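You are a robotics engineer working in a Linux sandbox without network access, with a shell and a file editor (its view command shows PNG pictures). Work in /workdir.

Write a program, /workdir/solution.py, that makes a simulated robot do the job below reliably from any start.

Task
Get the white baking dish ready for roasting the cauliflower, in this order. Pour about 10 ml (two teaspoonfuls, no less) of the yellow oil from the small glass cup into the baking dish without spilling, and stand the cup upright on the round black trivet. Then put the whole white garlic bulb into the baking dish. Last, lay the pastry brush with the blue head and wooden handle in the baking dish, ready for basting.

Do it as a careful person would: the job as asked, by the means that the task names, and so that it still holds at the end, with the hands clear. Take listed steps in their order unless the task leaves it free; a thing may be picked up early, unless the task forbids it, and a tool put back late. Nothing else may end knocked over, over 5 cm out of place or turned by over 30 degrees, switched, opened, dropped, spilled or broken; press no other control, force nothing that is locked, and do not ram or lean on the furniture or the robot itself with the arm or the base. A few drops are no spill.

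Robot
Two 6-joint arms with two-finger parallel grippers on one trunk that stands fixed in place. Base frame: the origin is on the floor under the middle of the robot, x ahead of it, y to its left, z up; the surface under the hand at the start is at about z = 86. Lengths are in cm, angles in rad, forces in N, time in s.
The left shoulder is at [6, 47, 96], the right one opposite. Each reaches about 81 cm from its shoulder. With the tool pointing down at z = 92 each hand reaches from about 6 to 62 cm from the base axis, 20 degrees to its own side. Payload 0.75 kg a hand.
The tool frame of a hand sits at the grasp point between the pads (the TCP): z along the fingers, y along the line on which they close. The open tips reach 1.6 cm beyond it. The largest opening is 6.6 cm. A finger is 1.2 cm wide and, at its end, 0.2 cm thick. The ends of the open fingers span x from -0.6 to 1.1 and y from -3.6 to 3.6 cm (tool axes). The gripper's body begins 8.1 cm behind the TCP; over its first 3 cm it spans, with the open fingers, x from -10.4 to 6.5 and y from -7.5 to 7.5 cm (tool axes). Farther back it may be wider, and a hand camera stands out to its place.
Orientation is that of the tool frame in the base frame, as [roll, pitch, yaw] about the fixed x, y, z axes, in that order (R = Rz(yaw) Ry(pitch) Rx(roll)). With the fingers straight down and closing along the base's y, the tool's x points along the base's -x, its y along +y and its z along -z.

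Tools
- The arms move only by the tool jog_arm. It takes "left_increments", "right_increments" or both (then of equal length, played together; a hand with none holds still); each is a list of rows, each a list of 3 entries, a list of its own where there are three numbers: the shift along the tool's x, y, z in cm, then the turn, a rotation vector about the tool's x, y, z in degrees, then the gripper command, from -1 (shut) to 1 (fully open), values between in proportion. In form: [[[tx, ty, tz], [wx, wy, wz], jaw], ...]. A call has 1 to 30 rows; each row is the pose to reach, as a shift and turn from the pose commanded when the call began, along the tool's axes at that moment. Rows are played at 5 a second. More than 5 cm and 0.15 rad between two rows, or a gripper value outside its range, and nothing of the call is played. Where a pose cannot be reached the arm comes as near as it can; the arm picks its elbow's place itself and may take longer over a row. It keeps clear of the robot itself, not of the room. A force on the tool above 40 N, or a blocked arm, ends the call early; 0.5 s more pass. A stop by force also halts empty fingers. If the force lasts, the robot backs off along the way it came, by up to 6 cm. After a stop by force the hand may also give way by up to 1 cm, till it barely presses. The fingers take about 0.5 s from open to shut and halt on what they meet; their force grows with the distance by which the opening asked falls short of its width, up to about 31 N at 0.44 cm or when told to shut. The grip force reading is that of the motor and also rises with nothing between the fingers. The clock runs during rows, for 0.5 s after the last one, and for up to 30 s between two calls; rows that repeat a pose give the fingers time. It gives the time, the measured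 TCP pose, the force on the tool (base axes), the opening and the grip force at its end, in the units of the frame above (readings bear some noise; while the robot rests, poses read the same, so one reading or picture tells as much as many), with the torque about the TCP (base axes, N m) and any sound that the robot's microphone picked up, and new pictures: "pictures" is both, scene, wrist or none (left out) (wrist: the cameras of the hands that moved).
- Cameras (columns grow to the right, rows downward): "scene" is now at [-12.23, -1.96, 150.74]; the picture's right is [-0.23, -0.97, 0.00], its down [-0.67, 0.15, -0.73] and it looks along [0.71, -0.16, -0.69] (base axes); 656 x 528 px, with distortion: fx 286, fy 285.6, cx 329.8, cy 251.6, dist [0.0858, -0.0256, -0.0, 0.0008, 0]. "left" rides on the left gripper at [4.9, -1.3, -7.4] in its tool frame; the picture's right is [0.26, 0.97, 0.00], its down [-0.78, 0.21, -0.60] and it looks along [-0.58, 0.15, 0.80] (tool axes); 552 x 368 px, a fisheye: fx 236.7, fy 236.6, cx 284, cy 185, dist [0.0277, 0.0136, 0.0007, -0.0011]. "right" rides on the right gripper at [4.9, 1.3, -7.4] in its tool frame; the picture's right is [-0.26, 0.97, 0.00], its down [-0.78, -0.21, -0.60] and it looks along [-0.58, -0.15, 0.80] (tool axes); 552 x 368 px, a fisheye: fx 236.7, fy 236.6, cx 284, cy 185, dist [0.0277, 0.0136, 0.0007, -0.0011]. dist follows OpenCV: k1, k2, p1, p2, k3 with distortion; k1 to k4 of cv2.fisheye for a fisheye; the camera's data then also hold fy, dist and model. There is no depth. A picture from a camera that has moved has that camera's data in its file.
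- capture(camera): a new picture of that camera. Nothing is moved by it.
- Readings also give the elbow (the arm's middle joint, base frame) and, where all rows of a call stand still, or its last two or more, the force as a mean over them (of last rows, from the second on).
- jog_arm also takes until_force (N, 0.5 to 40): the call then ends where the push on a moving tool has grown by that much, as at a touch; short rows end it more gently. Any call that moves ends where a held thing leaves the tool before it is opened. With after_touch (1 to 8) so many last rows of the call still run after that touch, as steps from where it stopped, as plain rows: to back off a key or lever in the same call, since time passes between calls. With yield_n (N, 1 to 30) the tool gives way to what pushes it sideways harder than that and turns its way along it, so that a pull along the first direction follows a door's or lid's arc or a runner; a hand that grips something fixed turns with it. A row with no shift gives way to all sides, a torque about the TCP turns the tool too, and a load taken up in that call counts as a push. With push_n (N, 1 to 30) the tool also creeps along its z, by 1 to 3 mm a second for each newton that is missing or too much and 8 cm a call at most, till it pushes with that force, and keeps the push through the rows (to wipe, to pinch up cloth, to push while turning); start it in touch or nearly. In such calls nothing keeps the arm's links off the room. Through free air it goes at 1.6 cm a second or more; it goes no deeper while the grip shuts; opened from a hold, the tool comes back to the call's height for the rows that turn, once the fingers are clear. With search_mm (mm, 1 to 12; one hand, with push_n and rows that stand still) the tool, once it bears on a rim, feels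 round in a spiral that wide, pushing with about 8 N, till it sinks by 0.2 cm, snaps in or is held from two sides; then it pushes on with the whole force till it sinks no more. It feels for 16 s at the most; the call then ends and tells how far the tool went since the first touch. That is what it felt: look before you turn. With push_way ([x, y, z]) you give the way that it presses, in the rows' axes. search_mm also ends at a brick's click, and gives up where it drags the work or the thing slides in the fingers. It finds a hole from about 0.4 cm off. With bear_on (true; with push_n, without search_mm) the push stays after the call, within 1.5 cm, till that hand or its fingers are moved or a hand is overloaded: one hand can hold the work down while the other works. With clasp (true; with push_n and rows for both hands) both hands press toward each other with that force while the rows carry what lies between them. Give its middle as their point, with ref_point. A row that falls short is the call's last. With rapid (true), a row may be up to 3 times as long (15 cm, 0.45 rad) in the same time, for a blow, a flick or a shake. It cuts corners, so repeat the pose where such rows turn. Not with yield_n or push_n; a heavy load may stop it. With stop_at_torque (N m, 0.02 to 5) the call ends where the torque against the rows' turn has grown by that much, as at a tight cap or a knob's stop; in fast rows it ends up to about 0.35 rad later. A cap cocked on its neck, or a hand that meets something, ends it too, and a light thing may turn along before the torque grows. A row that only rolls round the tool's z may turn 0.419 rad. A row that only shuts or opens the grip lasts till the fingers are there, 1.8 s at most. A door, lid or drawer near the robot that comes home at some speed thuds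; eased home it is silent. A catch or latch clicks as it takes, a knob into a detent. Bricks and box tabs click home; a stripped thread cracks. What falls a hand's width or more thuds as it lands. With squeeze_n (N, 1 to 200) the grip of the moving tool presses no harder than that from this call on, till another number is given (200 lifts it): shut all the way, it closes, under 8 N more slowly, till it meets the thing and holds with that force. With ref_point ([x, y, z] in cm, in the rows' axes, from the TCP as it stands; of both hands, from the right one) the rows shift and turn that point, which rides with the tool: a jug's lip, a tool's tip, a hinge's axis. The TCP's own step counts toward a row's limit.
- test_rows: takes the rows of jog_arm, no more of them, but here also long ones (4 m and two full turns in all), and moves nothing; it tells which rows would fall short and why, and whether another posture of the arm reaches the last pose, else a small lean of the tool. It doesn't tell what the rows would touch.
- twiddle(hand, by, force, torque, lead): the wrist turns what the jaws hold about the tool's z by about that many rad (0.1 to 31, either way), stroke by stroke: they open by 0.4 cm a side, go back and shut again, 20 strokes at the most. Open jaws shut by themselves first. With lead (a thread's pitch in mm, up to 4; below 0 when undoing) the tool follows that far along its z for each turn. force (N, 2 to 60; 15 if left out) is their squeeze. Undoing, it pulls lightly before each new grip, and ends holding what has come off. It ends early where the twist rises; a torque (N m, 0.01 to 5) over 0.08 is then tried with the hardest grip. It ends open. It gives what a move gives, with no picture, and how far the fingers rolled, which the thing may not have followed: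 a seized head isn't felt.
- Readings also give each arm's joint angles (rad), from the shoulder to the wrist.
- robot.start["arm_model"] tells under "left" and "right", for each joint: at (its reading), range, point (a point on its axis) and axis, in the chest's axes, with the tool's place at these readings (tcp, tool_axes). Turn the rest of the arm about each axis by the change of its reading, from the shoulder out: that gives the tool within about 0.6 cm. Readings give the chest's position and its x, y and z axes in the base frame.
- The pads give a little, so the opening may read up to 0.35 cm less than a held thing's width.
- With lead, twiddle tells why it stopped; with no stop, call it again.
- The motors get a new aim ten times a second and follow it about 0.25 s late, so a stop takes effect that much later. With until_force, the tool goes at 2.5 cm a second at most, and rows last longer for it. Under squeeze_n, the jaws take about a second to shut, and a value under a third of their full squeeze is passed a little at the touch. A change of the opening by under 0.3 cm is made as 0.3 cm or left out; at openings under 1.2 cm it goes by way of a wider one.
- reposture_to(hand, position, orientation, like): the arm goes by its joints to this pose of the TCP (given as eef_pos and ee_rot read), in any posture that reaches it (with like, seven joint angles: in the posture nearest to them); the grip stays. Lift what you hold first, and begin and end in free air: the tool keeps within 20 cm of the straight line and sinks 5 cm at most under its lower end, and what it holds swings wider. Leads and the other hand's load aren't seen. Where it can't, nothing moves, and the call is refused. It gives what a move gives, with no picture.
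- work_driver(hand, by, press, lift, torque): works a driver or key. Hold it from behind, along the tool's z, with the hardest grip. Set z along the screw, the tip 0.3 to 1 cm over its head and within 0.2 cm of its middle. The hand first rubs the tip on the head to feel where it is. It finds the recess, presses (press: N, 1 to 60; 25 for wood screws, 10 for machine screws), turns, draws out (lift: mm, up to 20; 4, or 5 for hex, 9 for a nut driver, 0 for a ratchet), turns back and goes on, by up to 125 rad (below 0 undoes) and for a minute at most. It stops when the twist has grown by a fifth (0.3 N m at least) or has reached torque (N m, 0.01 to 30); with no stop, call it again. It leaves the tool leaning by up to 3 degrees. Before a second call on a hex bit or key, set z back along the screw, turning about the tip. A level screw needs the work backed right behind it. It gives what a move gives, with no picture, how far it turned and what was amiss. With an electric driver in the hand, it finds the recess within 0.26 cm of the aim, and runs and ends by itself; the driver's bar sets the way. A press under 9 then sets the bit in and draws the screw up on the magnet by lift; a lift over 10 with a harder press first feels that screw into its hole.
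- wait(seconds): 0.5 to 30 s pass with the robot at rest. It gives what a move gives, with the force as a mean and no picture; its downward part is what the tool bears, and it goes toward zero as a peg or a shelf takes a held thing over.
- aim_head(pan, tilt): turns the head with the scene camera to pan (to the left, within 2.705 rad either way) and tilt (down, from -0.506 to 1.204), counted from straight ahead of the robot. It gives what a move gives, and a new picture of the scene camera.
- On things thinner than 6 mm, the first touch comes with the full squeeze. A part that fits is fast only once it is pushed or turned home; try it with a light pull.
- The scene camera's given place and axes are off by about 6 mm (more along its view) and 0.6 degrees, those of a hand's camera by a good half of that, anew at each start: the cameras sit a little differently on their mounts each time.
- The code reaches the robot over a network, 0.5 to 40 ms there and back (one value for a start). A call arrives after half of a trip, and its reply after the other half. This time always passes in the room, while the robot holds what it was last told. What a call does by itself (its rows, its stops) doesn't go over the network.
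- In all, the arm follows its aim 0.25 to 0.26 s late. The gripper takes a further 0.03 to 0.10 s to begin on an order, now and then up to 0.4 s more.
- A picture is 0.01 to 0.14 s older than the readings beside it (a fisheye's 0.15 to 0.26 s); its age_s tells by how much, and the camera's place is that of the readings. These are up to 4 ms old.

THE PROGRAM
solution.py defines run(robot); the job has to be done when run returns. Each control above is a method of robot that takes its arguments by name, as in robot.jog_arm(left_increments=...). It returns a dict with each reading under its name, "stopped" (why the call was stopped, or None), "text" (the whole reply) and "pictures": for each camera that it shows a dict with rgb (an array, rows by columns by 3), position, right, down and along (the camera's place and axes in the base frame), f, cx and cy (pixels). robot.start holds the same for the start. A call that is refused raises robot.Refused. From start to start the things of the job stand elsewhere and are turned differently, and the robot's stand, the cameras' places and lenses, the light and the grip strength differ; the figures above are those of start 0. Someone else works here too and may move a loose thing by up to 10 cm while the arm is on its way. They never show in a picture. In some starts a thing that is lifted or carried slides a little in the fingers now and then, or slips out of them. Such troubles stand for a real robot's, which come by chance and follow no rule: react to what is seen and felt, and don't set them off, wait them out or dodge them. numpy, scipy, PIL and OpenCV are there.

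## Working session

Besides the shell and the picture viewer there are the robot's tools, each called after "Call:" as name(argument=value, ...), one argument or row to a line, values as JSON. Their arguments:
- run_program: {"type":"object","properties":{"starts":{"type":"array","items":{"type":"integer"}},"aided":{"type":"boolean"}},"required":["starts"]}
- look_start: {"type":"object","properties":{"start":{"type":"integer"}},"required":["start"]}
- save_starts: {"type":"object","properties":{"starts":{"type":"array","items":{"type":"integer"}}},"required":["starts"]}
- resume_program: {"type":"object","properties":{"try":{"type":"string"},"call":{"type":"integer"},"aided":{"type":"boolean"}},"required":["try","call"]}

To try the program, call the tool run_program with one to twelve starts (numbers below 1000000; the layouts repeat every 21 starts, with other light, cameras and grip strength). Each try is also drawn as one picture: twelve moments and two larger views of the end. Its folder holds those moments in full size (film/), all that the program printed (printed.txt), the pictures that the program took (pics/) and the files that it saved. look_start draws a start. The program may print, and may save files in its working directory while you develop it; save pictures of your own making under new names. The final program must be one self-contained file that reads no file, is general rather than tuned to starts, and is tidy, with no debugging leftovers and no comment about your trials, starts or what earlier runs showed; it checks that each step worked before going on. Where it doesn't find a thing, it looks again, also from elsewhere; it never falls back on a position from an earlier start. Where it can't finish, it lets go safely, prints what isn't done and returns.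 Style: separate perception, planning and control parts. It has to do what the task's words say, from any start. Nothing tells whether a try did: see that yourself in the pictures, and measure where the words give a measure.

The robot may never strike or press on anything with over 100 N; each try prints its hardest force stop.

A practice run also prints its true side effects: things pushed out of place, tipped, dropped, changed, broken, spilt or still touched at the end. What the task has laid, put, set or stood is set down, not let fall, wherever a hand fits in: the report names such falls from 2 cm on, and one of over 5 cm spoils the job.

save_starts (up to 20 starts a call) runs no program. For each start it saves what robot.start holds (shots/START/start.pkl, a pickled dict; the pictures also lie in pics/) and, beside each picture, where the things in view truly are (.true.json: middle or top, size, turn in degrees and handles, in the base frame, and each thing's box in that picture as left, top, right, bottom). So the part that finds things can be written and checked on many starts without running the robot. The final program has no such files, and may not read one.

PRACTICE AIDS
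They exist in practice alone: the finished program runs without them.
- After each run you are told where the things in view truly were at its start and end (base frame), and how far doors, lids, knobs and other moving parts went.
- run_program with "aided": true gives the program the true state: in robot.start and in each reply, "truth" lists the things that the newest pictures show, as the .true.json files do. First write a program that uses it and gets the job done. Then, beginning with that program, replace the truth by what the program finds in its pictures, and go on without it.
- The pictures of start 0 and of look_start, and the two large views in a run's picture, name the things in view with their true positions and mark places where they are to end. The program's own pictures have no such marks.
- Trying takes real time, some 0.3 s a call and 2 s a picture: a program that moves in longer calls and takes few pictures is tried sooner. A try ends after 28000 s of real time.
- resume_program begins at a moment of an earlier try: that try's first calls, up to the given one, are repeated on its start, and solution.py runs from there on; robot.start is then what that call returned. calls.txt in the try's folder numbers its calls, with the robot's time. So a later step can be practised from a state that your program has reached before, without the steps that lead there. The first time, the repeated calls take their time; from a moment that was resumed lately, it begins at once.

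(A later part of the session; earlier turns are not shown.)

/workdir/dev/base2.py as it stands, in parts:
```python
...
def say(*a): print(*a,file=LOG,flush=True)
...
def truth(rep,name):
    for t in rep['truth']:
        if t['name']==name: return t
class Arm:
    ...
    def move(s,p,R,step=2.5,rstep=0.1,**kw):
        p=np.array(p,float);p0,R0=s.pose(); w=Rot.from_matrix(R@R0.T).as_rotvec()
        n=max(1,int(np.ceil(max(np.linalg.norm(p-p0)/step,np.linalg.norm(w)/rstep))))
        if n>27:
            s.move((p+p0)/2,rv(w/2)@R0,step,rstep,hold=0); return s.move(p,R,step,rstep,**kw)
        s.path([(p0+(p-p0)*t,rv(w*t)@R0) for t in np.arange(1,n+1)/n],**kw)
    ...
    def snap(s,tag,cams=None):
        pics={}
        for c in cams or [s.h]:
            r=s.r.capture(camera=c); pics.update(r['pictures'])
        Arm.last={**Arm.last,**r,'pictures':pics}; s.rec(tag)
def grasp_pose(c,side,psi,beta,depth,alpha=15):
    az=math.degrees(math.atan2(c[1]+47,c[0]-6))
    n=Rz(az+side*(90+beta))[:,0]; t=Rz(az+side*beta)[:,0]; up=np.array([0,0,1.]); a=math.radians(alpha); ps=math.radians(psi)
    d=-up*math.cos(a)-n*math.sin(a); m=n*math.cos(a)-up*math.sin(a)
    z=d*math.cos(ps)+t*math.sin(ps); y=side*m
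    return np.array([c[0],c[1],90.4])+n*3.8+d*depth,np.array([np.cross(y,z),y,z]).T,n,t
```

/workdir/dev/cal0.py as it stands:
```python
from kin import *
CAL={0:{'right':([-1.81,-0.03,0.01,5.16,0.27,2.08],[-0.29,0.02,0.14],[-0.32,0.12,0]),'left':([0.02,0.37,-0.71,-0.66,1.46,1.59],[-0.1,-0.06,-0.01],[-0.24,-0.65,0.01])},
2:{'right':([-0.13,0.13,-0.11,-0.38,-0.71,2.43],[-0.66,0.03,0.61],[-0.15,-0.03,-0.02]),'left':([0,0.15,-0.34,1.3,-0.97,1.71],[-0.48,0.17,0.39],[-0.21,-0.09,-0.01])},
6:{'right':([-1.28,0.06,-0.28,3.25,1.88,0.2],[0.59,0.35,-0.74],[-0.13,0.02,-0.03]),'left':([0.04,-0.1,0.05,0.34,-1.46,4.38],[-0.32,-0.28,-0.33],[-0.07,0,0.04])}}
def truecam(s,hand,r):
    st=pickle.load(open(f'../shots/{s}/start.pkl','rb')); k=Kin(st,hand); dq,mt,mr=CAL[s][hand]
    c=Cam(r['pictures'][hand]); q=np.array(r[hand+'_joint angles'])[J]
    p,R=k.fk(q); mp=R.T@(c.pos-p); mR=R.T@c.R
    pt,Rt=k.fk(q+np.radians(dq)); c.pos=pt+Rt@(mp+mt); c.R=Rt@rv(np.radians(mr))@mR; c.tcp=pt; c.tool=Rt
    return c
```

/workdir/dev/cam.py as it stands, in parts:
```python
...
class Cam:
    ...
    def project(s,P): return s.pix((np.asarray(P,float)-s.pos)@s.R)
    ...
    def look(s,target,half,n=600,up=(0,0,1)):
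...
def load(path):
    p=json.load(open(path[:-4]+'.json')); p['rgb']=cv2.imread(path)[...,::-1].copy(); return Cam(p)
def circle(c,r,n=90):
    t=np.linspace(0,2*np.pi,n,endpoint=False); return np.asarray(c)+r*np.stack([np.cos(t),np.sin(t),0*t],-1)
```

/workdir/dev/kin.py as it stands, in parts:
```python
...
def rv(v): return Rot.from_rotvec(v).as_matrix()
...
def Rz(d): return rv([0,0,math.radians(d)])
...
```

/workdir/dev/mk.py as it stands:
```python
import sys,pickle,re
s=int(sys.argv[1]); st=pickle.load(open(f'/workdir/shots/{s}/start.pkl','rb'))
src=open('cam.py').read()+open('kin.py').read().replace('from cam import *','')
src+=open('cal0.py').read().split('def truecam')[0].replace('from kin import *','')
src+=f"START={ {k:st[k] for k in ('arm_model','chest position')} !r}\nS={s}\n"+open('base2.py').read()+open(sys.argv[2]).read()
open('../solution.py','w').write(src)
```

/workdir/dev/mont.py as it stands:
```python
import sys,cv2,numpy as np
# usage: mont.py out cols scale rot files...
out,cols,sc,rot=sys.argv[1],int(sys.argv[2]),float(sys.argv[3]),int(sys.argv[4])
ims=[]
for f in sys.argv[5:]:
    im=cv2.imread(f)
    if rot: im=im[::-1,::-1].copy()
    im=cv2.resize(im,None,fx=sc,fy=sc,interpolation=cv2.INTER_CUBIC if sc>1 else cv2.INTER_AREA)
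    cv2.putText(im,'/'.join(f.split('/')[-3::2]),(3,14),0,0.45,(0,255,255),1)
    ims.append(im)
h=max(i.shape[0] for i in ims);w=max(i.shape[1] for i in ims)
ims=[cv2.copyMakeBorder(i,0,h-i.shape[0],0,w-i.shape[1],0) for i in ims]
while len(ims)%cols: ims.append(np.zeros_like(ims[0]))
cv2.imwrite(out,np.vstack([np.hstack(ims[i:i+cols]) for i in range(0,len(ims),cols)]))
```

```bash
cd /workdir; cut -c1-200 runs/007_start0/log.txt | sed 's/.name.: .glass oil cup., //; s/.size.: .8.0, 8.0, 4.4., //'; python3 dev/mont.py dev/v.png 4 0.9 1 $(ls runs/007_start0/pics/*_right.png | tail -17 | sed '3d'); python3 dev/mont.py dev/v2.png 4 0.9 1 $(ls runs/007_start0/pics/*_left.png | tail -16)
```

```text
move right [ 58.6  -26.27 102.33] err [ 0.05 -0.2   0.44] [ 0.02 -0.68 -0.08] F [18.1, 6.5, 0.7] w 0.31 30.8 q [ 0.38  0.22  1.63  0.1   0.41 -0.62] None t 31.2
move right [ 44.45 -14.6  101.4 ] err [0.1  0.13 0.14] [-0.34 -0.66 -0.12] F [14.1, 8.9, -0.6] w 0.31 31.4 q [ 0.72  0.05  1.91  0.05  0.3  -0.57] None t 34.9
move right [ 30.25  -2.73 100.03] err [-0.33 -0.42  0.9 ] [ 0.31 -1.53  0.13] F [-4.1, -12.3, -2.5] w 0.31 31.1 q [ 1.11  0.04  1.95 -0.2   0.27 -0.28] None t 39.0
{'centre': [33.8, -3.9, 99.3], 'yaw': -140.0, 'tilt': 12, 'foot_top_z': [96.3, 102.4]}
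move right [30.53 -2.81 96.27] err [-0.28  0.27  0.28] [ 0.55 -0.38  0.3 ] F [-7.4, -7.1, 0.6] w 0.31 30.6 q [ 0.95  0.17  1.92  0.92  0.46 -1.13] None t 42.4
move right [31.01 -2.95 95.98] err [ 0.02 -0.06 -0.15] [-0.55  0.08 -0.08] F [-5.9, -6.4, -0.9] w 0.31 31.3 q [ 0.88  0.22  1.89  1.03  0.61 -1.14] None t 46.7
35 {'centre': [33.1, -3.2, 92.3], 'yaw': -140.0, 'tilt': 31, 'foot_top_z': [87.8, 96.8]} []
move right [31.2  -3.01 96.32] err [ 0.02  0.09 -0.  ] [ 0.14 -0.01  0.24] F [-10.1, -8.3, -0.9] w 0.31 31.3 q [ 0.86  0.23  1.87  1.06  0.67 -1.14] None t 49.8
38 {'centre': [33.1, -3.1, 92.7], 'yaw': -139.0, 'tilt': 34, 'foot_top_z': [88.0, 97.3]} []
move right [31.4  -3.06 96.65] err [-0.12 -0.1  -0.01] [ 0.01  0.22 -0.07] F [-7.9, -6.2, 0.2] w 0.31 30.8 q [ 0.84  0.24  1.86  1.08  0.71 -1.12] None t 53.0
41 {'centre': [33.0, -3.3, 92.9], 'yaw': -139.0, 'tilt': 37, 'foot_top_z': [88.0, 97.7]} []
move right [31.61 -3.13 96.97] err [ 0.06 -0.03 -0.03] [-0.14 -0.42 -0.17] F [-8.1, -7.0, 0.8] w 0.31 30.9 q [ 0.82  0.25  1.84  1.09  0.75 -1.1 ] None t 56.1
44 {'centre': [33.2, -3.2, 93.1], 'yaw': -139.0, 'tilt': 40, 'foot_top_z': [88.1, 98.1]} []
move right [31.85 -3.19 97.28] err [0.06 0.01 0.  ] [-0.05 -0.08  0.21] F [-9.0, -6.3, 0.2] w 0.31 30.8 q [ 0.8   0.27  1.82  1.1   0.81 -1.08] None t 59.4
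47 {'centre': [33.1, -3.1, 93.3], 'yaw': -138.0, 'tilt': 43, 'foot_top_z': [88.2, 98.5]} []
move right [32.09 -3.27 97.58] err [ 0.03 -0.01 -0.04] [0.09 0.2  0.09] F [-10.1, -8.2, 0.5] w 0.31 30.5 q [ 0.78  0.28  1.8   1.13  0.86 -1.06] None t 62.6
50 {'centre': [33.1, -3.2, 93.5], 'yaw': -137.0, 'tilt': 46, 'foot_top_z': [88.2, 98.8]} []
move right [32.36 -3.34 97.86] err [-0.12  0.02 -0.07] [-0.05  0.18  0.06] F [-9.9, -8.0, 0.7] w 0.31 31.0 q [ 0.77  0.29  1.79  1.15  0.9  -1.04] None t 65.7
53 {'centre': [33.1, -3.2, 93.8], 'yaw': -136.0, 'tilt': 49, 'foot_top_z': [88.3, 99.2]} []
move right [32.63 -3.42 98.13] err [-0.04 -0.04  0.11] [-0.23 -0.33 -0.39] F [-9.8, -7.2, -0.2] w 0.31 30.9 q [ 0.75  0.3   1.77  1.16  0.93 -1.01] None t 68.9
56 {'centre': [33.2, -3.3, 94.1], 'yaw': -136.0, 'tilt': 51, 'foot_top_z': [88.6, 99.7]} []
move right [32.92 -3.51 98.38] err [ 0.1   0.06 -0.02] [0.21 0.31 0.24] F [-8.0, -4.5, 0.5] w 0.31 31.1 q [ 0.73  0.33  1.75  1.18  1.   -1.  ] None t 72.0
59 {'centre': [33.4, -3.1, 94.3], 'yaw': -134.0, 'tilt': 55, 'foot_top_z': [88.6, 99.9]} []
move right [33.22 -3.59 98.62] err [-0.03 -0.07 -0.  ] [ 0.08 -0.17 -0.03] F [-9.1, -6.9, 0.9] w 0.3 31.2 q [ 0.71  0.34  1.74  1.2   1.03 -0.98] None t 75.2
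62 {'centre': [33.4, -3.3, 94.5], 'yaw': -133.0, 'tilt': 57, 'foot_top_z': [88.8, 100.2]} []
move right [33.54 -3.68 98.84] err [-0.08  0.14 -0.02] [ 0.07  0.02 -0.11] F [-10.8, -7.4, 0.4] w 0.3 30.8 q [ 0.7   0.36  1.72  1.22  1.07 -0.96] None t 78.3
65 {'centre': [33.4, -3.2, 94.7], 'yaw': -132.0, 'tilt': 60, 'foot_top_z': [88.9, 100.4]} []
move right [33.86 -3.78 99.04] err [-0.01 -0.06 -0.03] [-0.07 -0.07  0.02] F [-11.5, -6.7, -0.1] w 0.3 30.7 q [ 0.68  0.38  1.7   1.24  1.11 -0.93] None t 81.5
68 {'centre': [33.6, -3.4, 94.9], 'yaw': -131.0, 'tilt': 63, 'foot_top_z': [89.1, 100.7]} []
move right [34.2  -3.87 99.22] err [0.06 0.02 0.08] [-0.03  0.19 -0.08] F [-10.9, -7.6, 0.2] w 0.3 30.6 q [ 0.67  0.4   1.68  1.26  1.15 -0.9 ] None t 84.6
71 {'centre': [33.7, -3.4, 95.2], 'yaw': -129.0, 'tilt': 66, 'foot_top_z': [89.3, 101.0]} []
move right [34.54 -3.97 99.39] err [ 0.05 -0.02 -0.02] [-0.09  0.16  0.06] F [-11.9, -7.3, 0.8] w 0.3 31.1 q [ 0.66  0.42  1.67  1.28  1.19 -0.88] None t 87.8
74 {'centre': [33.9, -3.4, 95.3], 'yaw': -128.0, 'tilt': 69, 'foot_top_z': [89.5, 101.2]} []
move right [30.53 -2.81 97.27] err [ 0.41  0.1  -1.25] [-0.73  0.92 -0.2 ] F [11.6, 11.4, -4.4] w 0.3 30.9 q [ 0.94  0.19  1.9   0.88  0.48 -1.08] None t 92.3
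move right [ 30.25  -2.73 100.03] err [-0.06 -0.11  0.12] [-0.45 -0.14  0.08] F [7.6, 14.2, -0.3] w 0.3 31.1 q [ 1.11  0.07  1.93 -0.14  0.28 -0.33] None t 95.0
```

View /workdir/dev/v.png

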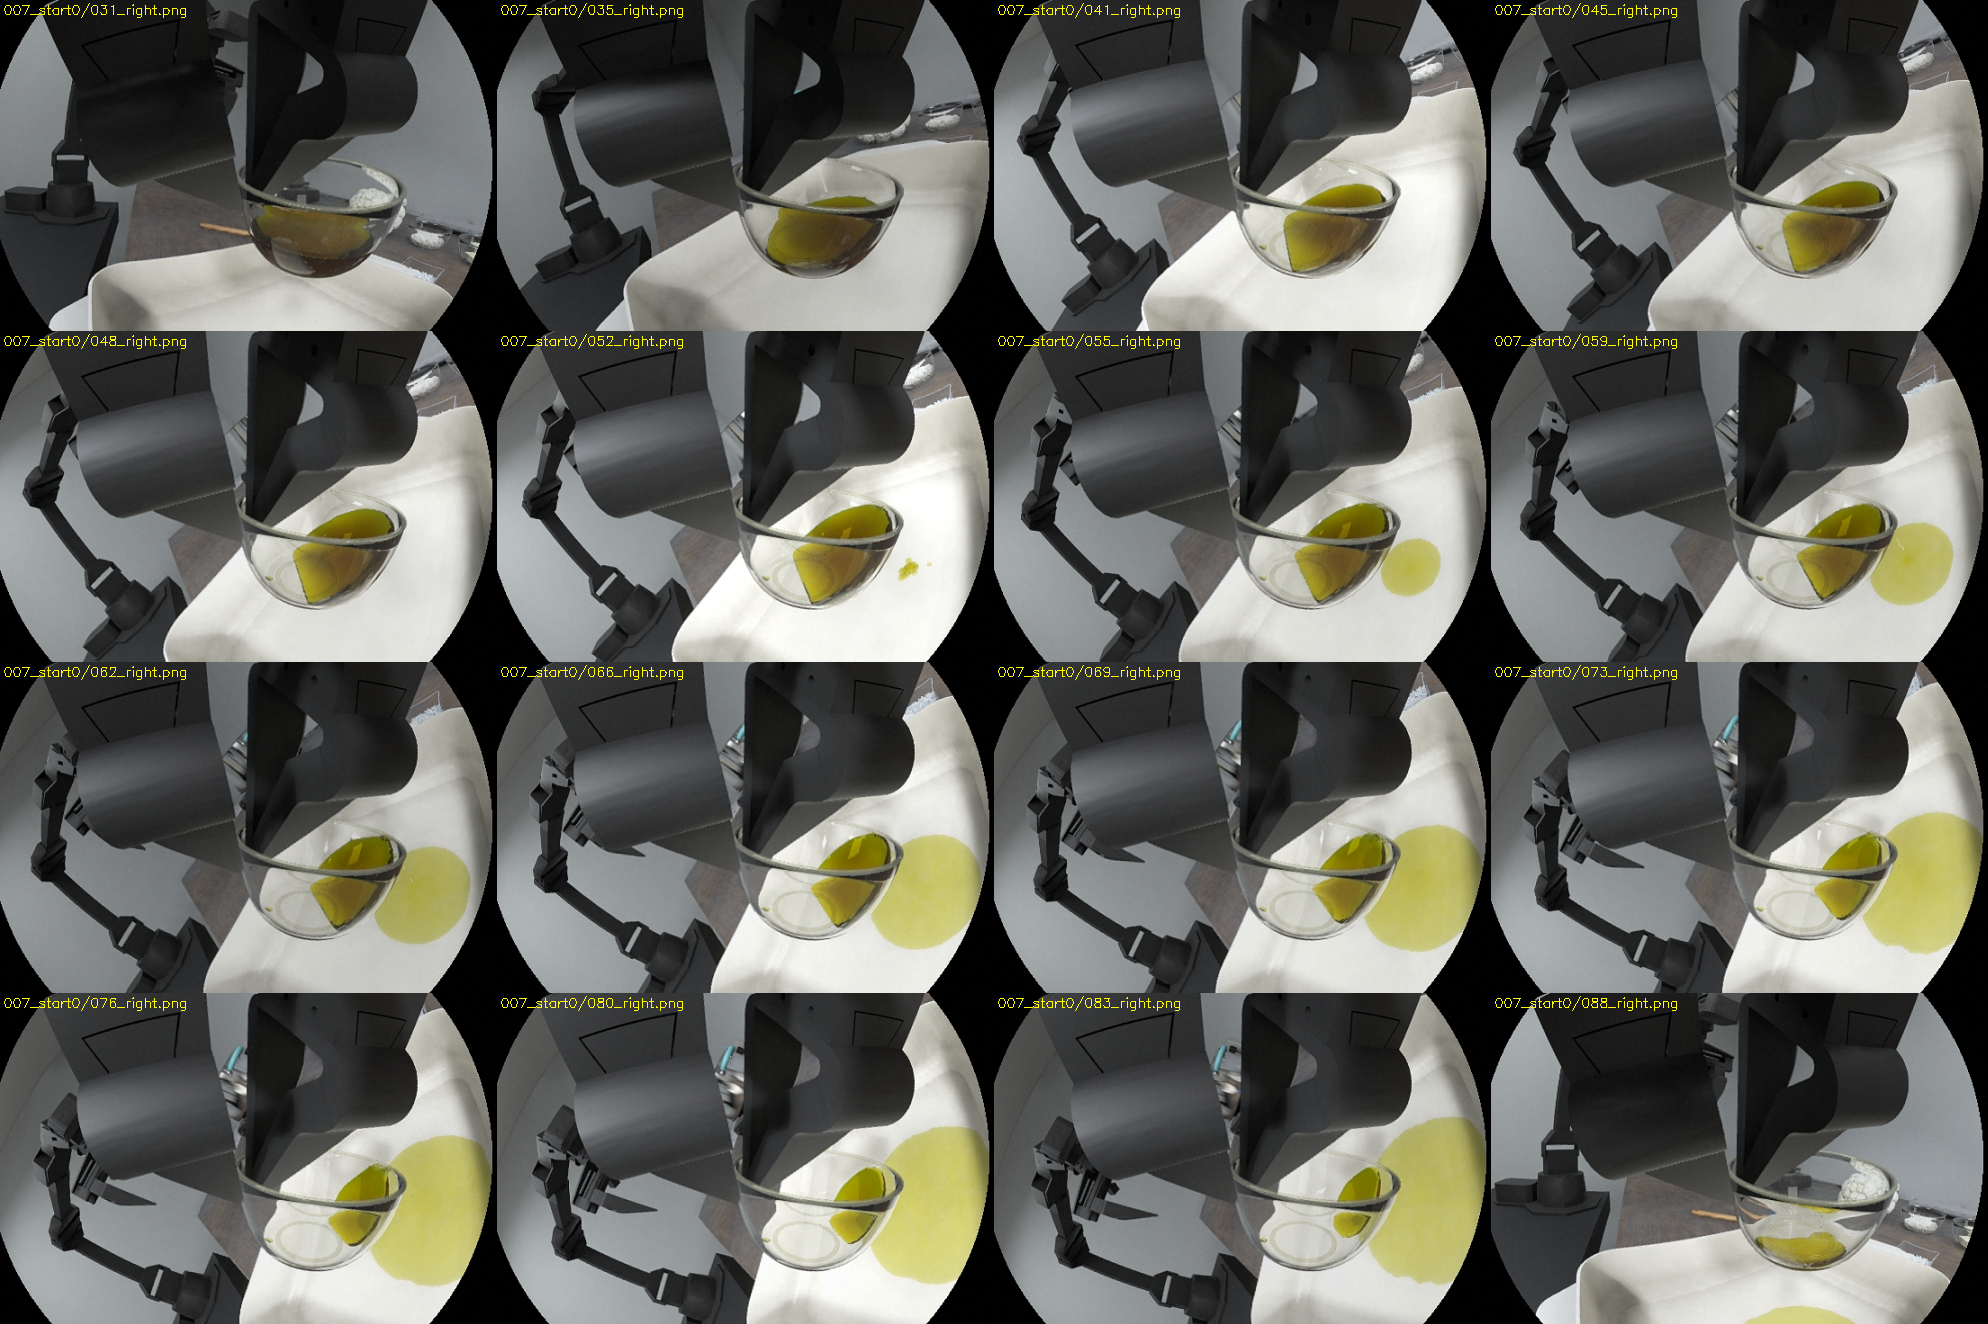

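View /workdir/dev/v2.png

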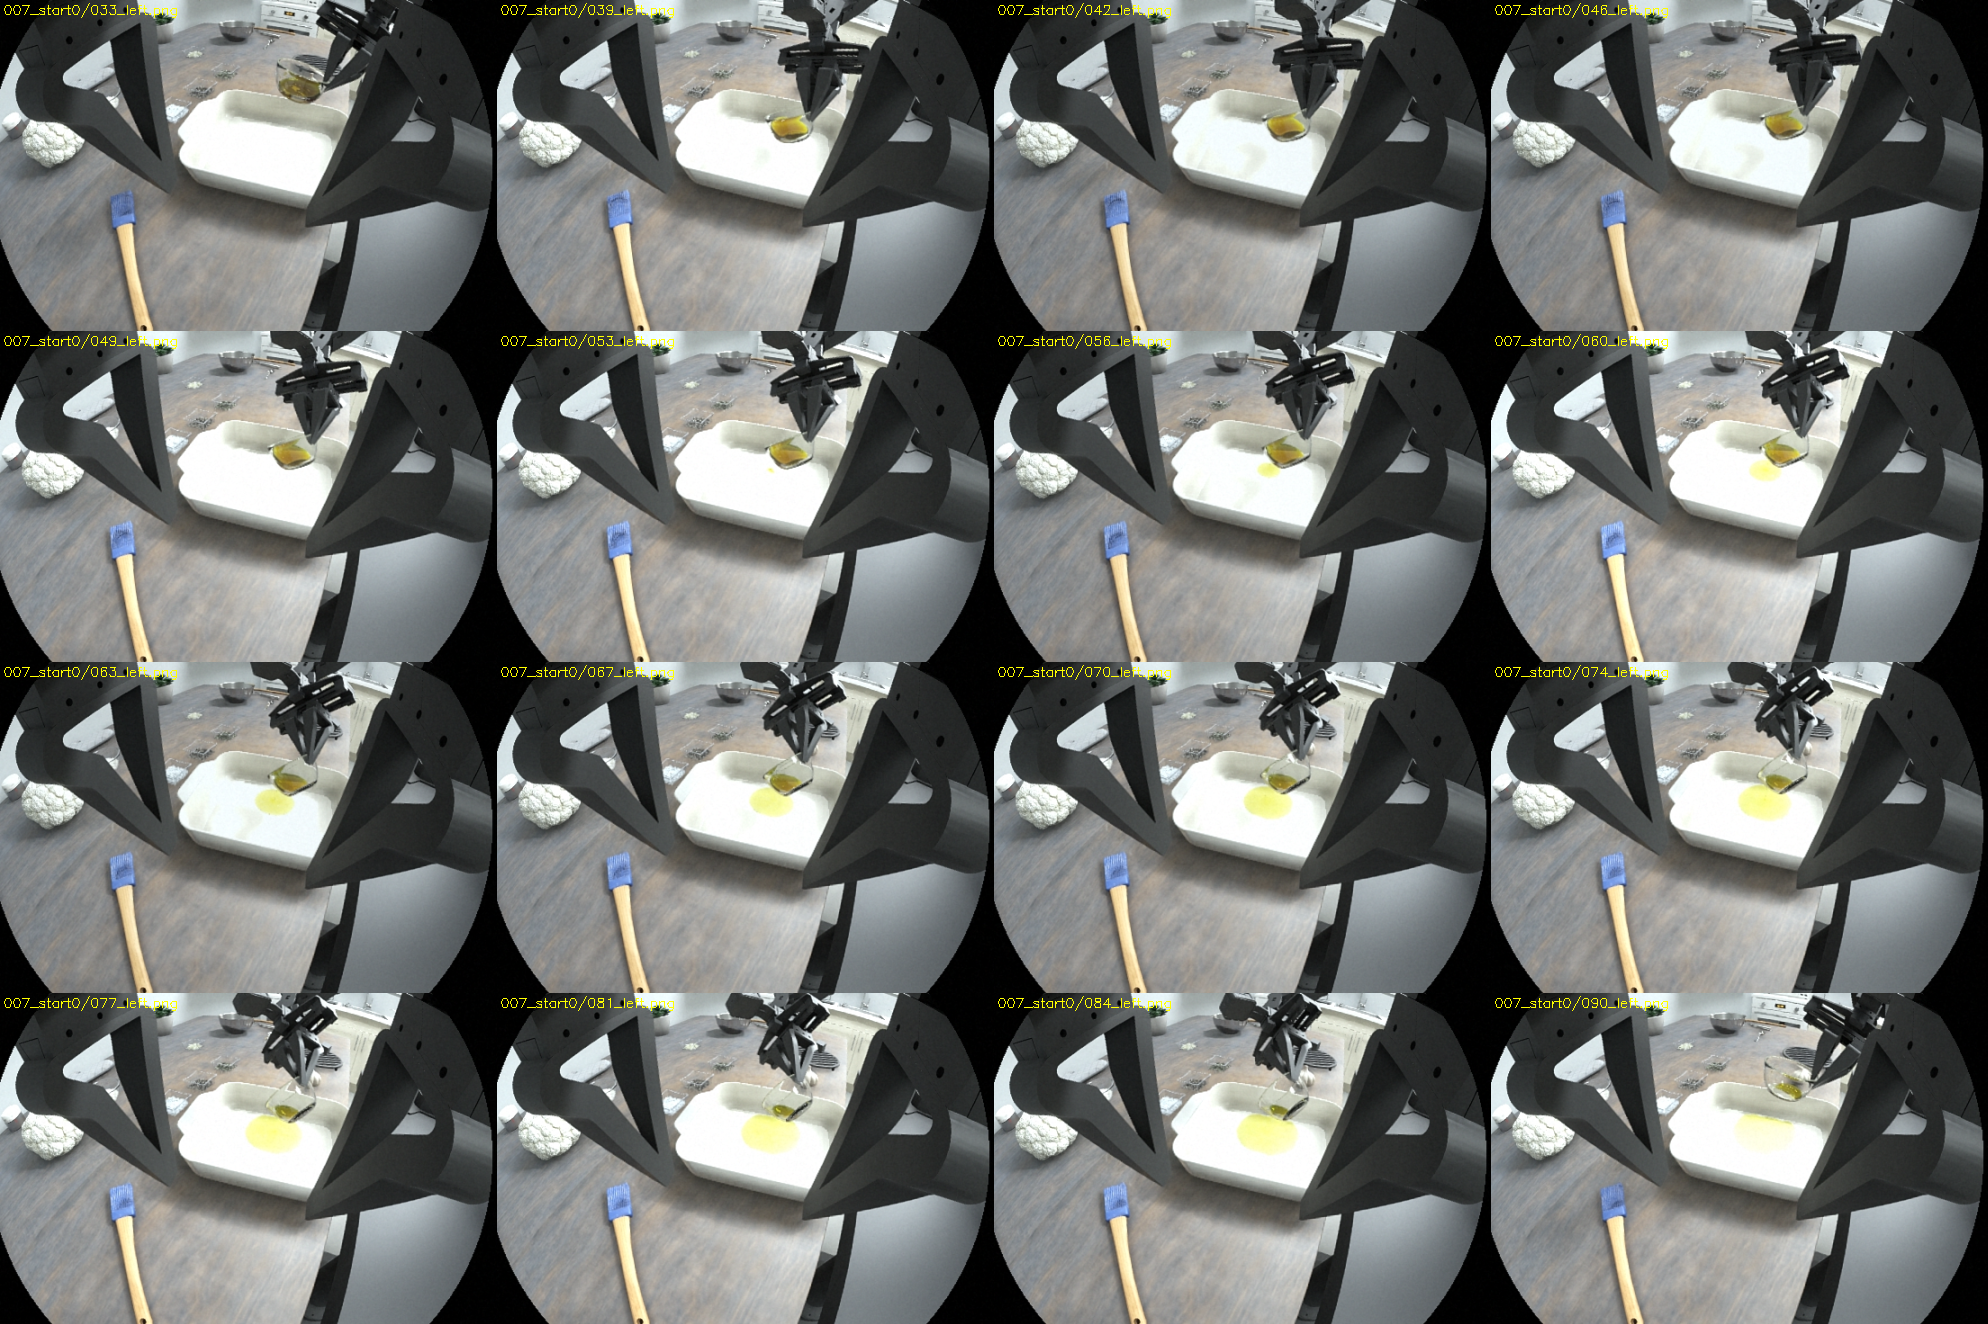

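```bash
cd /workdir; ls runs/007_start0/film runs/007_start0/pics/*scene.png; python3 - <<'E'
import cv2,glob,numpy as np
f=sorted(glob.glob('runs/007_start0/pics/*_scene.png'))
ims=[cv2.resize(cv2.imread(x)[170:380,190:500],None,fx=3,fy=3,interpolation=cv2.INTER_CUBIC) for x in f[-2:]]
ims2=[cv2.resize(cv2.imread(x)[::-1,::-1],(930,620),interpolation=cv2.INTER_CUBIC) for x in sorted(glob.glob('runs/007_start0/pics/*_right.png'))[-2:]]
cv2.imwrite('dev/v.png',np.vstack([np.hstack(ims),np.hstack(ims2)]))
E
```

```text
runs/007_start0/pics/032_scene.png
runs/007_start0/pics/089_scene.png

runs/007_start0/film:
00_0s.png
01_14s.png
02_19s.png
03_31s.png
04_39s.png
05_47s.png
06_53s.png
07_66s.png
08_72s.png
09_85s.png
10_92s.png
11_95s.png
```

View /workdir/dev/v.png

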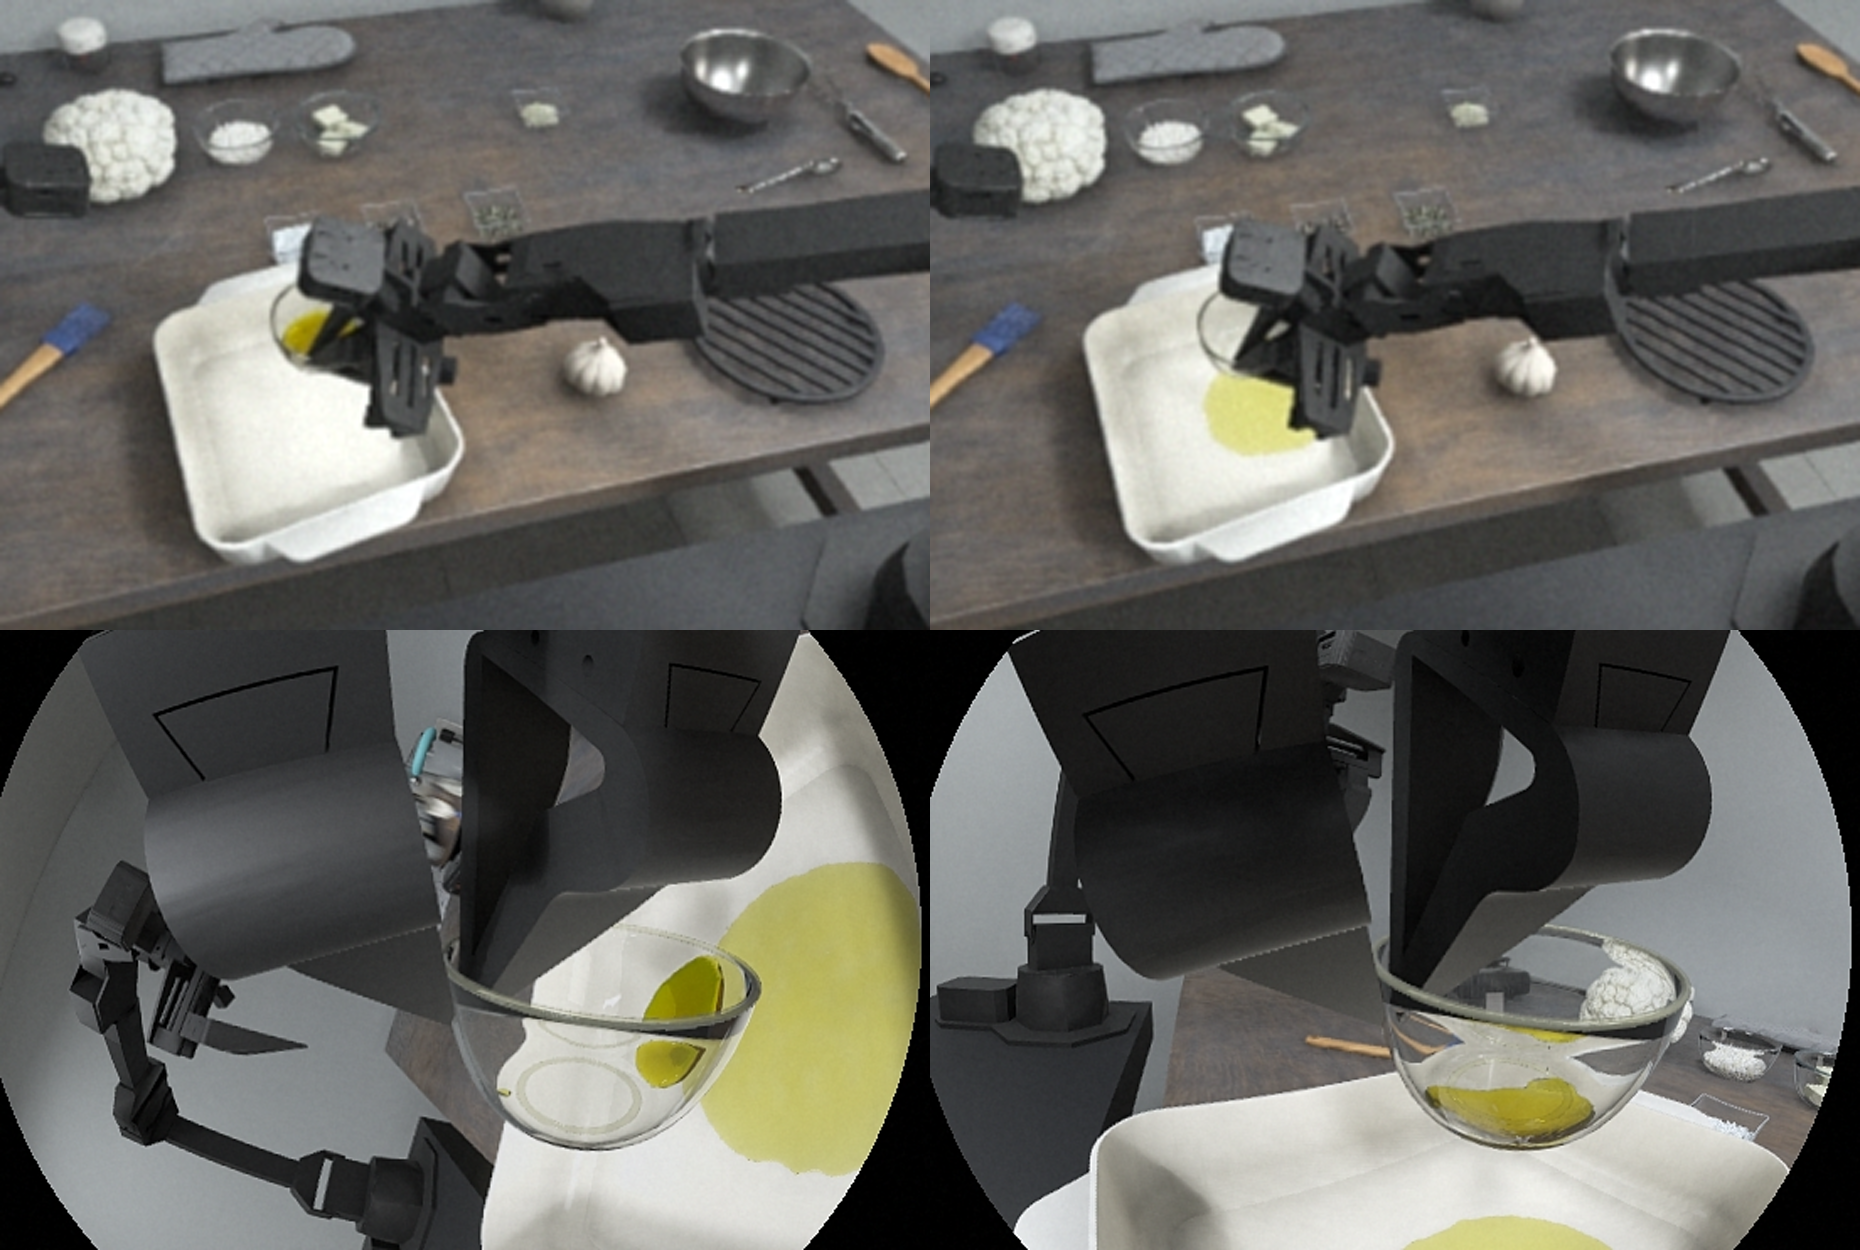

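```bash
cd /workdir/dev; cat ../runs/007_start0/calls.txt | sed -n '20,200p' | tr '\n' ';'; cat > e5.py <<'E'
def run(robot):
    a=Arm(robot,'right',CAL[S]['right'])
    c=np.array([78.05,-29.2,88.2]); dish=np.array([35.4,-1.8,88.7])
    p,R,n,t=grasp_pose(c,1,48,25,1.0)
    lip=R.T@(np.array([c[0],c[1],90.4])-n*3.9-p)
    G=Rz(35); R1=G@R; t=G@t
    def pose(tilt,z):
        Rt=rv(t*math.radians(tilt))@R1
        return np.array([dish[0]+2,dish[1]-3,z])-Rt@lip,Rt
    print(truth(robot.start,'glass oil cup'))
    a.move(*pose(25,95),step=1,rstep=.05); a.move(*pose(0,101),step=1,rstep=.05);a.snap('back',['right','scene'])
E
python3 mk.py 0 e5.py
```

```text
20 28.1 s capture;21 31.2 s jog_arm;22 34.9 s jog_arm;23 39.0 s jog_arm;24 39.0 s capture;25 39.0 s capture;26 39.0 s capture;27 42.4 s jog_arm;28 42.4 s capture;29 46.7 s jog_arm;30 46.7 s capture;31 46.7 s capture;32 49.8 s jog_arm;33 49.8 s capture;34 49.9 s capture;35 53.0 s jog_arm;36 53.0 s capture;37 53.0 s capture;38 56.1 s jog_arm;39 56.1 s capture;40 56.1 s capture;41 59.4 s jog_arm;42 59.5 s capture;43 59.5 s capture;44 62.6 s jog_arm;45 62.6 s capture;46 62.6 s capture;47 65.7 s jog_arm;48 65.7 s capture;49 65.8 s capture;50 68.9 s jog_arm;51 68.9 s capture;52 68.9 s capture;53 72.0 s jog_arm;54 72.0 s capture;55 72.0 s capture;56 75.2 s jog_arm;57 75.2 s capture;58 75.2 s capture;59 78.3 s jog_arm;60 78.3 s capture;61 78.3 s capture;62 81.5 s jog_arm;63 81.5 s capture;64 81.5 s capture;65 84.6 s jog_arm;66 84.6 s capture;67 84.6 s capture;68 87.8 s jog_arm;69 87.8 s capture;70 87.8 s capture;71 92.3 s jog_arm;72 95.0 s jog_arm;73 95.0 s capture;74 95.1 s capture;75 95.1 s capture;
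```

Call:
resume_program(
  try="runs/007_start0",
  call=50,
  aided=true,
)

```text
start 0: the program ran to its end; ended at 75 s after 4 calls; force stops 0; side effects: oil cup is still touched; picture: runs/008_start0/film.png
truly, at the start (base frame, cm): glass oil cup middle [78.0, -29.3, 88.2], turned 175.0 degrees; baking dish middle [35.4, -1.8, 88.7], turned -171.0 degrees; trivet middle [35.0, -48.8, 86.9], turned 35.0 degrees; garlic bulb middle [34.1, -29.1, 88.6], turned 96.0 degrees; pastry brush middle [46.0, 23.8, 86.6], turned -42.0 degrees; hot plate dial middle [59.4, 50.5, 89.2], turned to -0.0 degrees (shut 0.0, open -240.0); seasoning dish middle [58.2, -26.8, 87.2], turned -91.0 degrees; pepper dish middle [58.8, -14.8, 87.2], turned -90.0 degrees
truly, at the end (base frame, cm): glass oil cup middle [34.2, -3.3, 98.3], turned -139.0 degrees; baking dish middle [35.4, -1.8, 88.7], turned -171.0 degrees; trivet middle [35.0, -48.8, 86.9], turned 35.0 degrees; garlic bulb middle [34.1, -29.1, 88.6], turned 96.0 degrees; pastry brush middle [46.0, 23.8, 86.6], turned -42.0 degrees; salt dish middle [59.0, -4.0, 87.2], turned -91.0 degrees; pepper dish middle [58.8, -14.8, 87.2], turned -90.0 degrees; seasoning dish middle [58.2, -26.8, 87.2], turned -91.0 degrees; hot plate dial middle [59.4, 50.5, 89.2], turned to -0.0 degrees (shut 0.0, open -240.0)
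truly, parts that move: hot plate dial turns from 0 (shut) to -240 (open) degrees: -0 at the start, -0 to -0 on the way, -0 at the end
{'name': 'glass oil cup', 'centre': [33.3, -3.0, 94.2], 'size': [8.0, 8.0, 4.4], 'yaw': -138.0, 'tilt': 53, 'foot_top_z': [88.8, 99.6]}
```

```bash
cd /workdir/dev; ls -la --time-style=full-iso ../runs/ | cut -c30-; cat > t.py <<'E'
from cal0 import *
l=pickle.load(open('../runs/007_start0/log.pkl','rb'))
ims=[]
g=np.arange(-10,10,0.05); gx,gy=np.meshgrid(36.5-g,-4.5-g,indexing='ij')
for tag,r in l[5:]:
    for h in ('right',):
        c=truecam(0,h,r); m=c.project(np.stack([gx,gy,0*gx+86.7],-1)).astype(np.float32)
        im=cv2.remap(c.rgb,m[...,0],m[...,1],cv2.INTER_LINEAR)
        f=im.astype(float); y=((f[...,0]+f[...,1])/2-f[...,2])/(f[...,1]+20)
        cv2.putText(im,tag,(5,20),0,.7,(255,0,0),2); ims.append(im)
ims=ims[:12]
c=Cam(l[-1][1]['pictures']['scene']);m=c.project(np.stack([gx,gy,0*gx+86.7],-1)).astype(np.float32); ims[0]=cv2.remap(c.rgb,m[...,0],m[...,1],cv2.INTER_LINEAR)
cv2.imwrite('v.png',np.vstack([np.hstack(ims[i:i+4]) for i in (0,4,8)])[...,::-1])
r=pickle.load(open('../runs/006_start0/log.pkl','rb'))[1][1]; c=truecam(0,'right',r); C=np.array([78.05,-29.2,86]); print(c.pos)
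im,to=c.look(C+[0,0,2.2],5,1000); im=np.clip(im*1.4,0,255).astype(np.uint8)
for rad,z in [(3.87,4.3),(3.55,3),(3.2,2),(2.7,1),(1.75,0)]:
    for p in to(circle(C+[0,0,z],rad,80)): cv2.circle(im,tuple(np.int32(np.round(p))),1,(255,0,0),-1)
cv2.imwrite('v2.png',im[150:900,:,::-1])
E
python3 t.py
```

```text
6 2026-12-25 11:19:09.333258519 +0000 .
6 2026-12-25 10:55:30.225908712 +0000 ..
6 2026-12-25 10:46:53.262931571 +0000 002_start1
6 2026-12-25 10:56:30.025201186 +0000 004_start0
6 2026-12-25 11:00:51.693212222 +0000 005_start0
6 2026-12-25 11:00:51.657212221 +0000 005_start2
6 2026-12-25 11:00:51.821212228 +0000 005_start6
6 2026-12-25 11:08:14.693230907 +0000 006_start0
6 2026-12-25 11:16:49.517252622 +0000 007_start0
6 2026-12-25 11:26:26.225276946 +0000 008_start0
[ 68.14 -30.37  90.38]
```

View /workdir/dev/v.png

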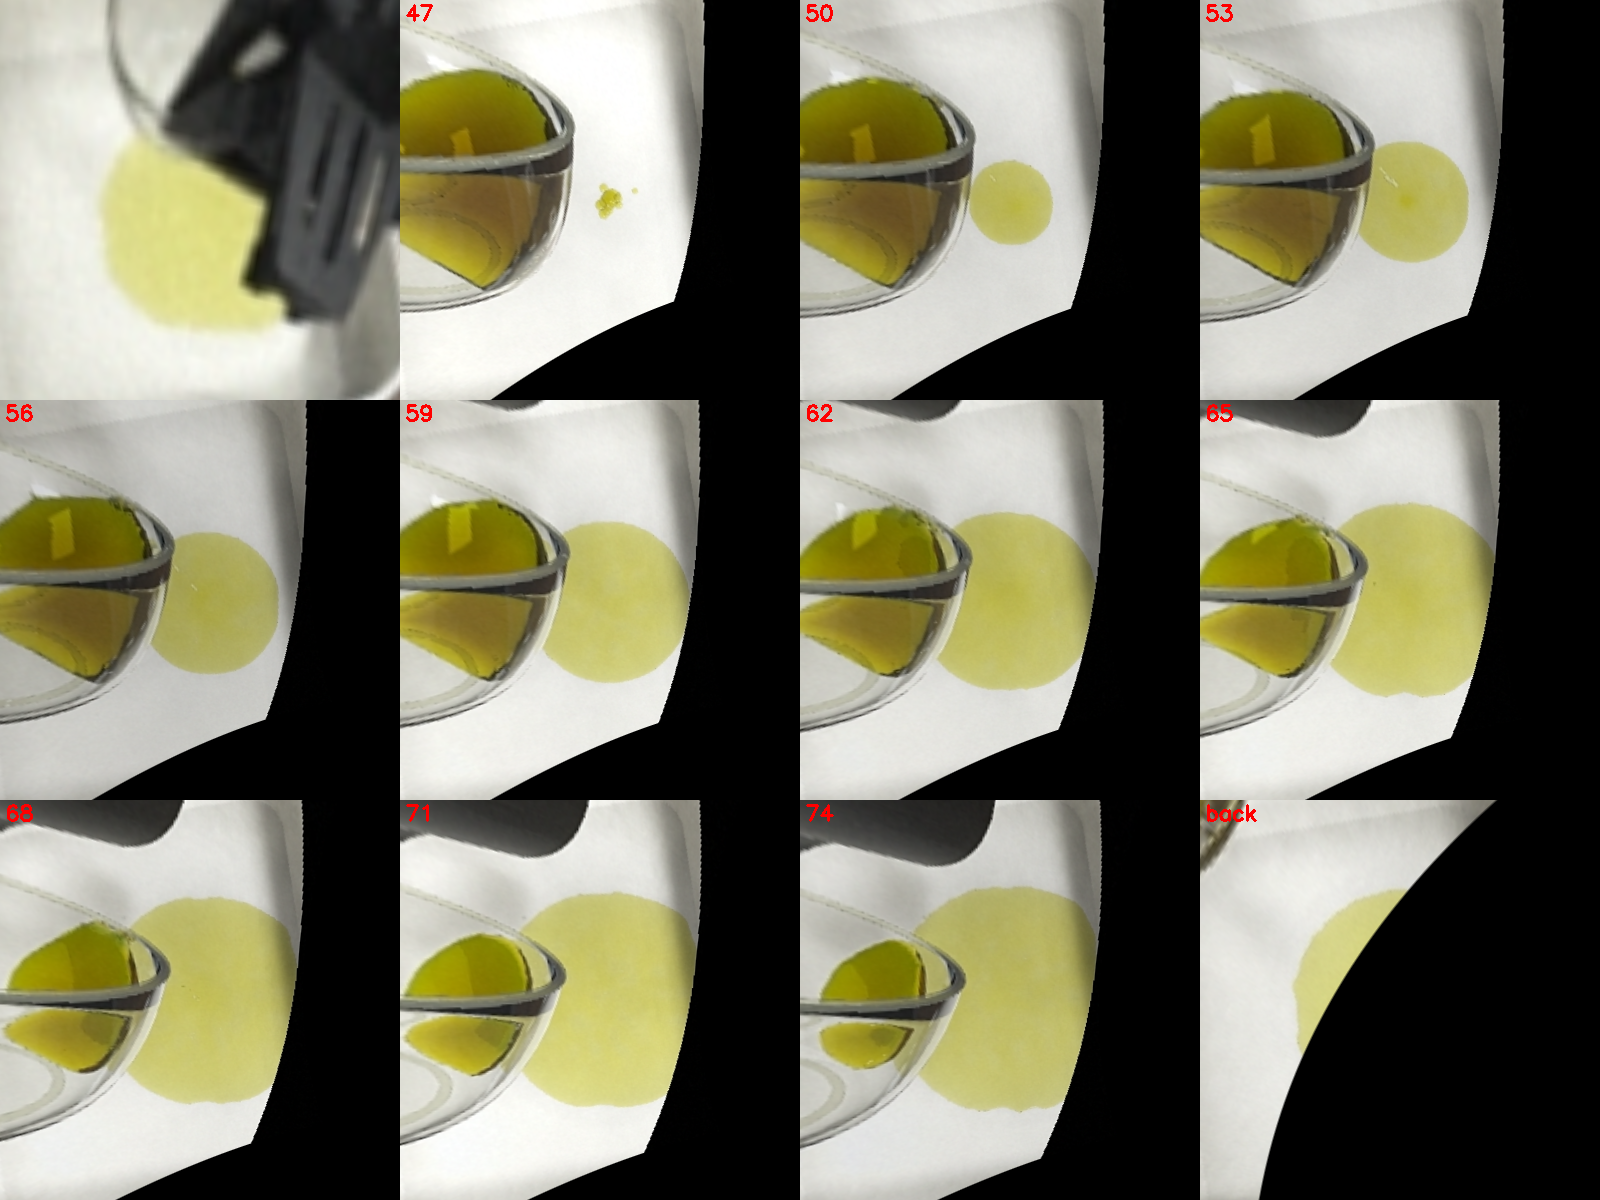

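View /workdir/dev/v2.png

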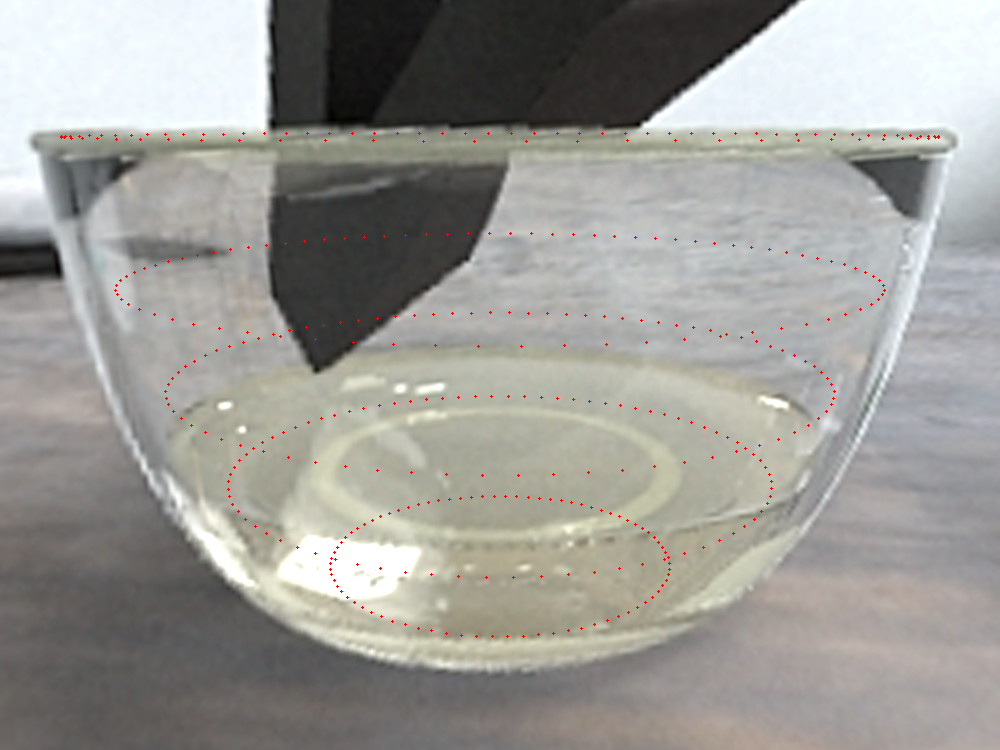

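```bash
cd /workdir/dev; cat > e6h.py <<'E'
def setup(robot):
    a=Arm(robot,'right',CAL[S]['right'])
    c=np.array([78.05,-29.2,88.2])
    p,R,n,t=grasp_pose(c,1,48,25,1.0)
    lip=R.T@(np.array([c[0],c[1],90.4])-n*3.9-p)
    def pose(tilt,xyz,yaw=35):
        G=Rz(yaw); Rt=G@rv(t*math.radians(tilt))@R
        return np.array(xyz)-Rt@lip,Rt
    return a,pose
E
cat e6h.py > e6.py; cat >> e6.py <<'E'
def run(robot):
    a,pose=setup(robot); P=[36.6,0.3,92.5]
    a.move(*pose(45,P),step=1.5,rstep=.08,hold=0)
    a.move(*pose(75,P),step=1,rstep=.025,hold=0); a.snap('75')
    a.move(*pose(105,P),step=1,rstep=.05,hold=15); a.snap('105')
    say(truth(Arm.last,'glass oil cup'))
    a.move(*pose(20,[50,-12,103]),step=2,rstep=.1); a.snap('back',['right','scene','left'])
E
python3 mk.py 0 e6.py
```

```text
(no output)
```

Call:
resume_program(
  try="runs/007_start0",
  call=28,
  aided=true,
)

```text
start 0: the program ran to its end; ended at 59 s after 9 calls; force stops 0; side effects: oil cup is still touched; picture: runs/009_start0/film.png
truly, at the start (base frame, cm): glass oil cup middle [78.0, -29.3, 88.2], turned 175.0 degrees; baking dish middle [35.4, -1.8, 88.7], turned -171.0 degrees; trivet middle [35.0, -48.8, 86.9], turned 35.0 degrees; garlic bulb middle [34.1, -29.1, 88.6], turned 96.0 degrees; pastry brush middle [46.0, 23.8, 86.6], turned -42.0 degrees; hot plate dial middle [59.4, 50.5, 89.2], turned to -0.0 degrees (shut 0.0, open -240.0); seasoning dish middle [58.2, -26.8, 87.2], turned -91.0 degrees; pepper dish middle [58.8, -14.8, 87.2], turned -90.0 degrees
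truly, at the end (base frame, cm): glass oil cup middle [46.3, -10.3, 100.1], turned -142.0 degrees; baking dish middle [35.4, -1.8, 88.7], turned -171.0 degrees; trivet middle [35.0, -48.8, 86.9], turned 35.0 degrees; garlic bulb middle [34.1, -29.1, 88.6], turned 96.0 degrees; pastry brush middle [46.0, 23.8, 86.6], turned -42.0 degrees; pepper dish middle [58.8, -14.8, 87.2], turned -90.0 degrees; salt dish middle [59.0, -4.0, 87.2], turned -91.0 degrees; seasoning dish middle [58.2, -26.8, 87.2], turned -91.0 degrees; butter bowl middle [78.0, -11.9, 88.1], turned -90.0 degrees; butter pat middle [78.2, -13.5, 87.6]; butter pat middle [80.4, -11.1, 88.2]; parmesan bowl middle [79.0, 0.7, 88.2], turned -90.0 degrees; hot plate dial middle [59.4, 50.5, 89.2], turned to -0.0 degrees (shut 0.0, open -240.0); cauliflower middle [77.6, 15.5, 91.2], turned -90.0 degrees
truly, parts that move: hot plate dial turns from 0 (shut) to -240 (open) degrees: -0 at the start, -0 to -0 on the way, -0 at the end
```

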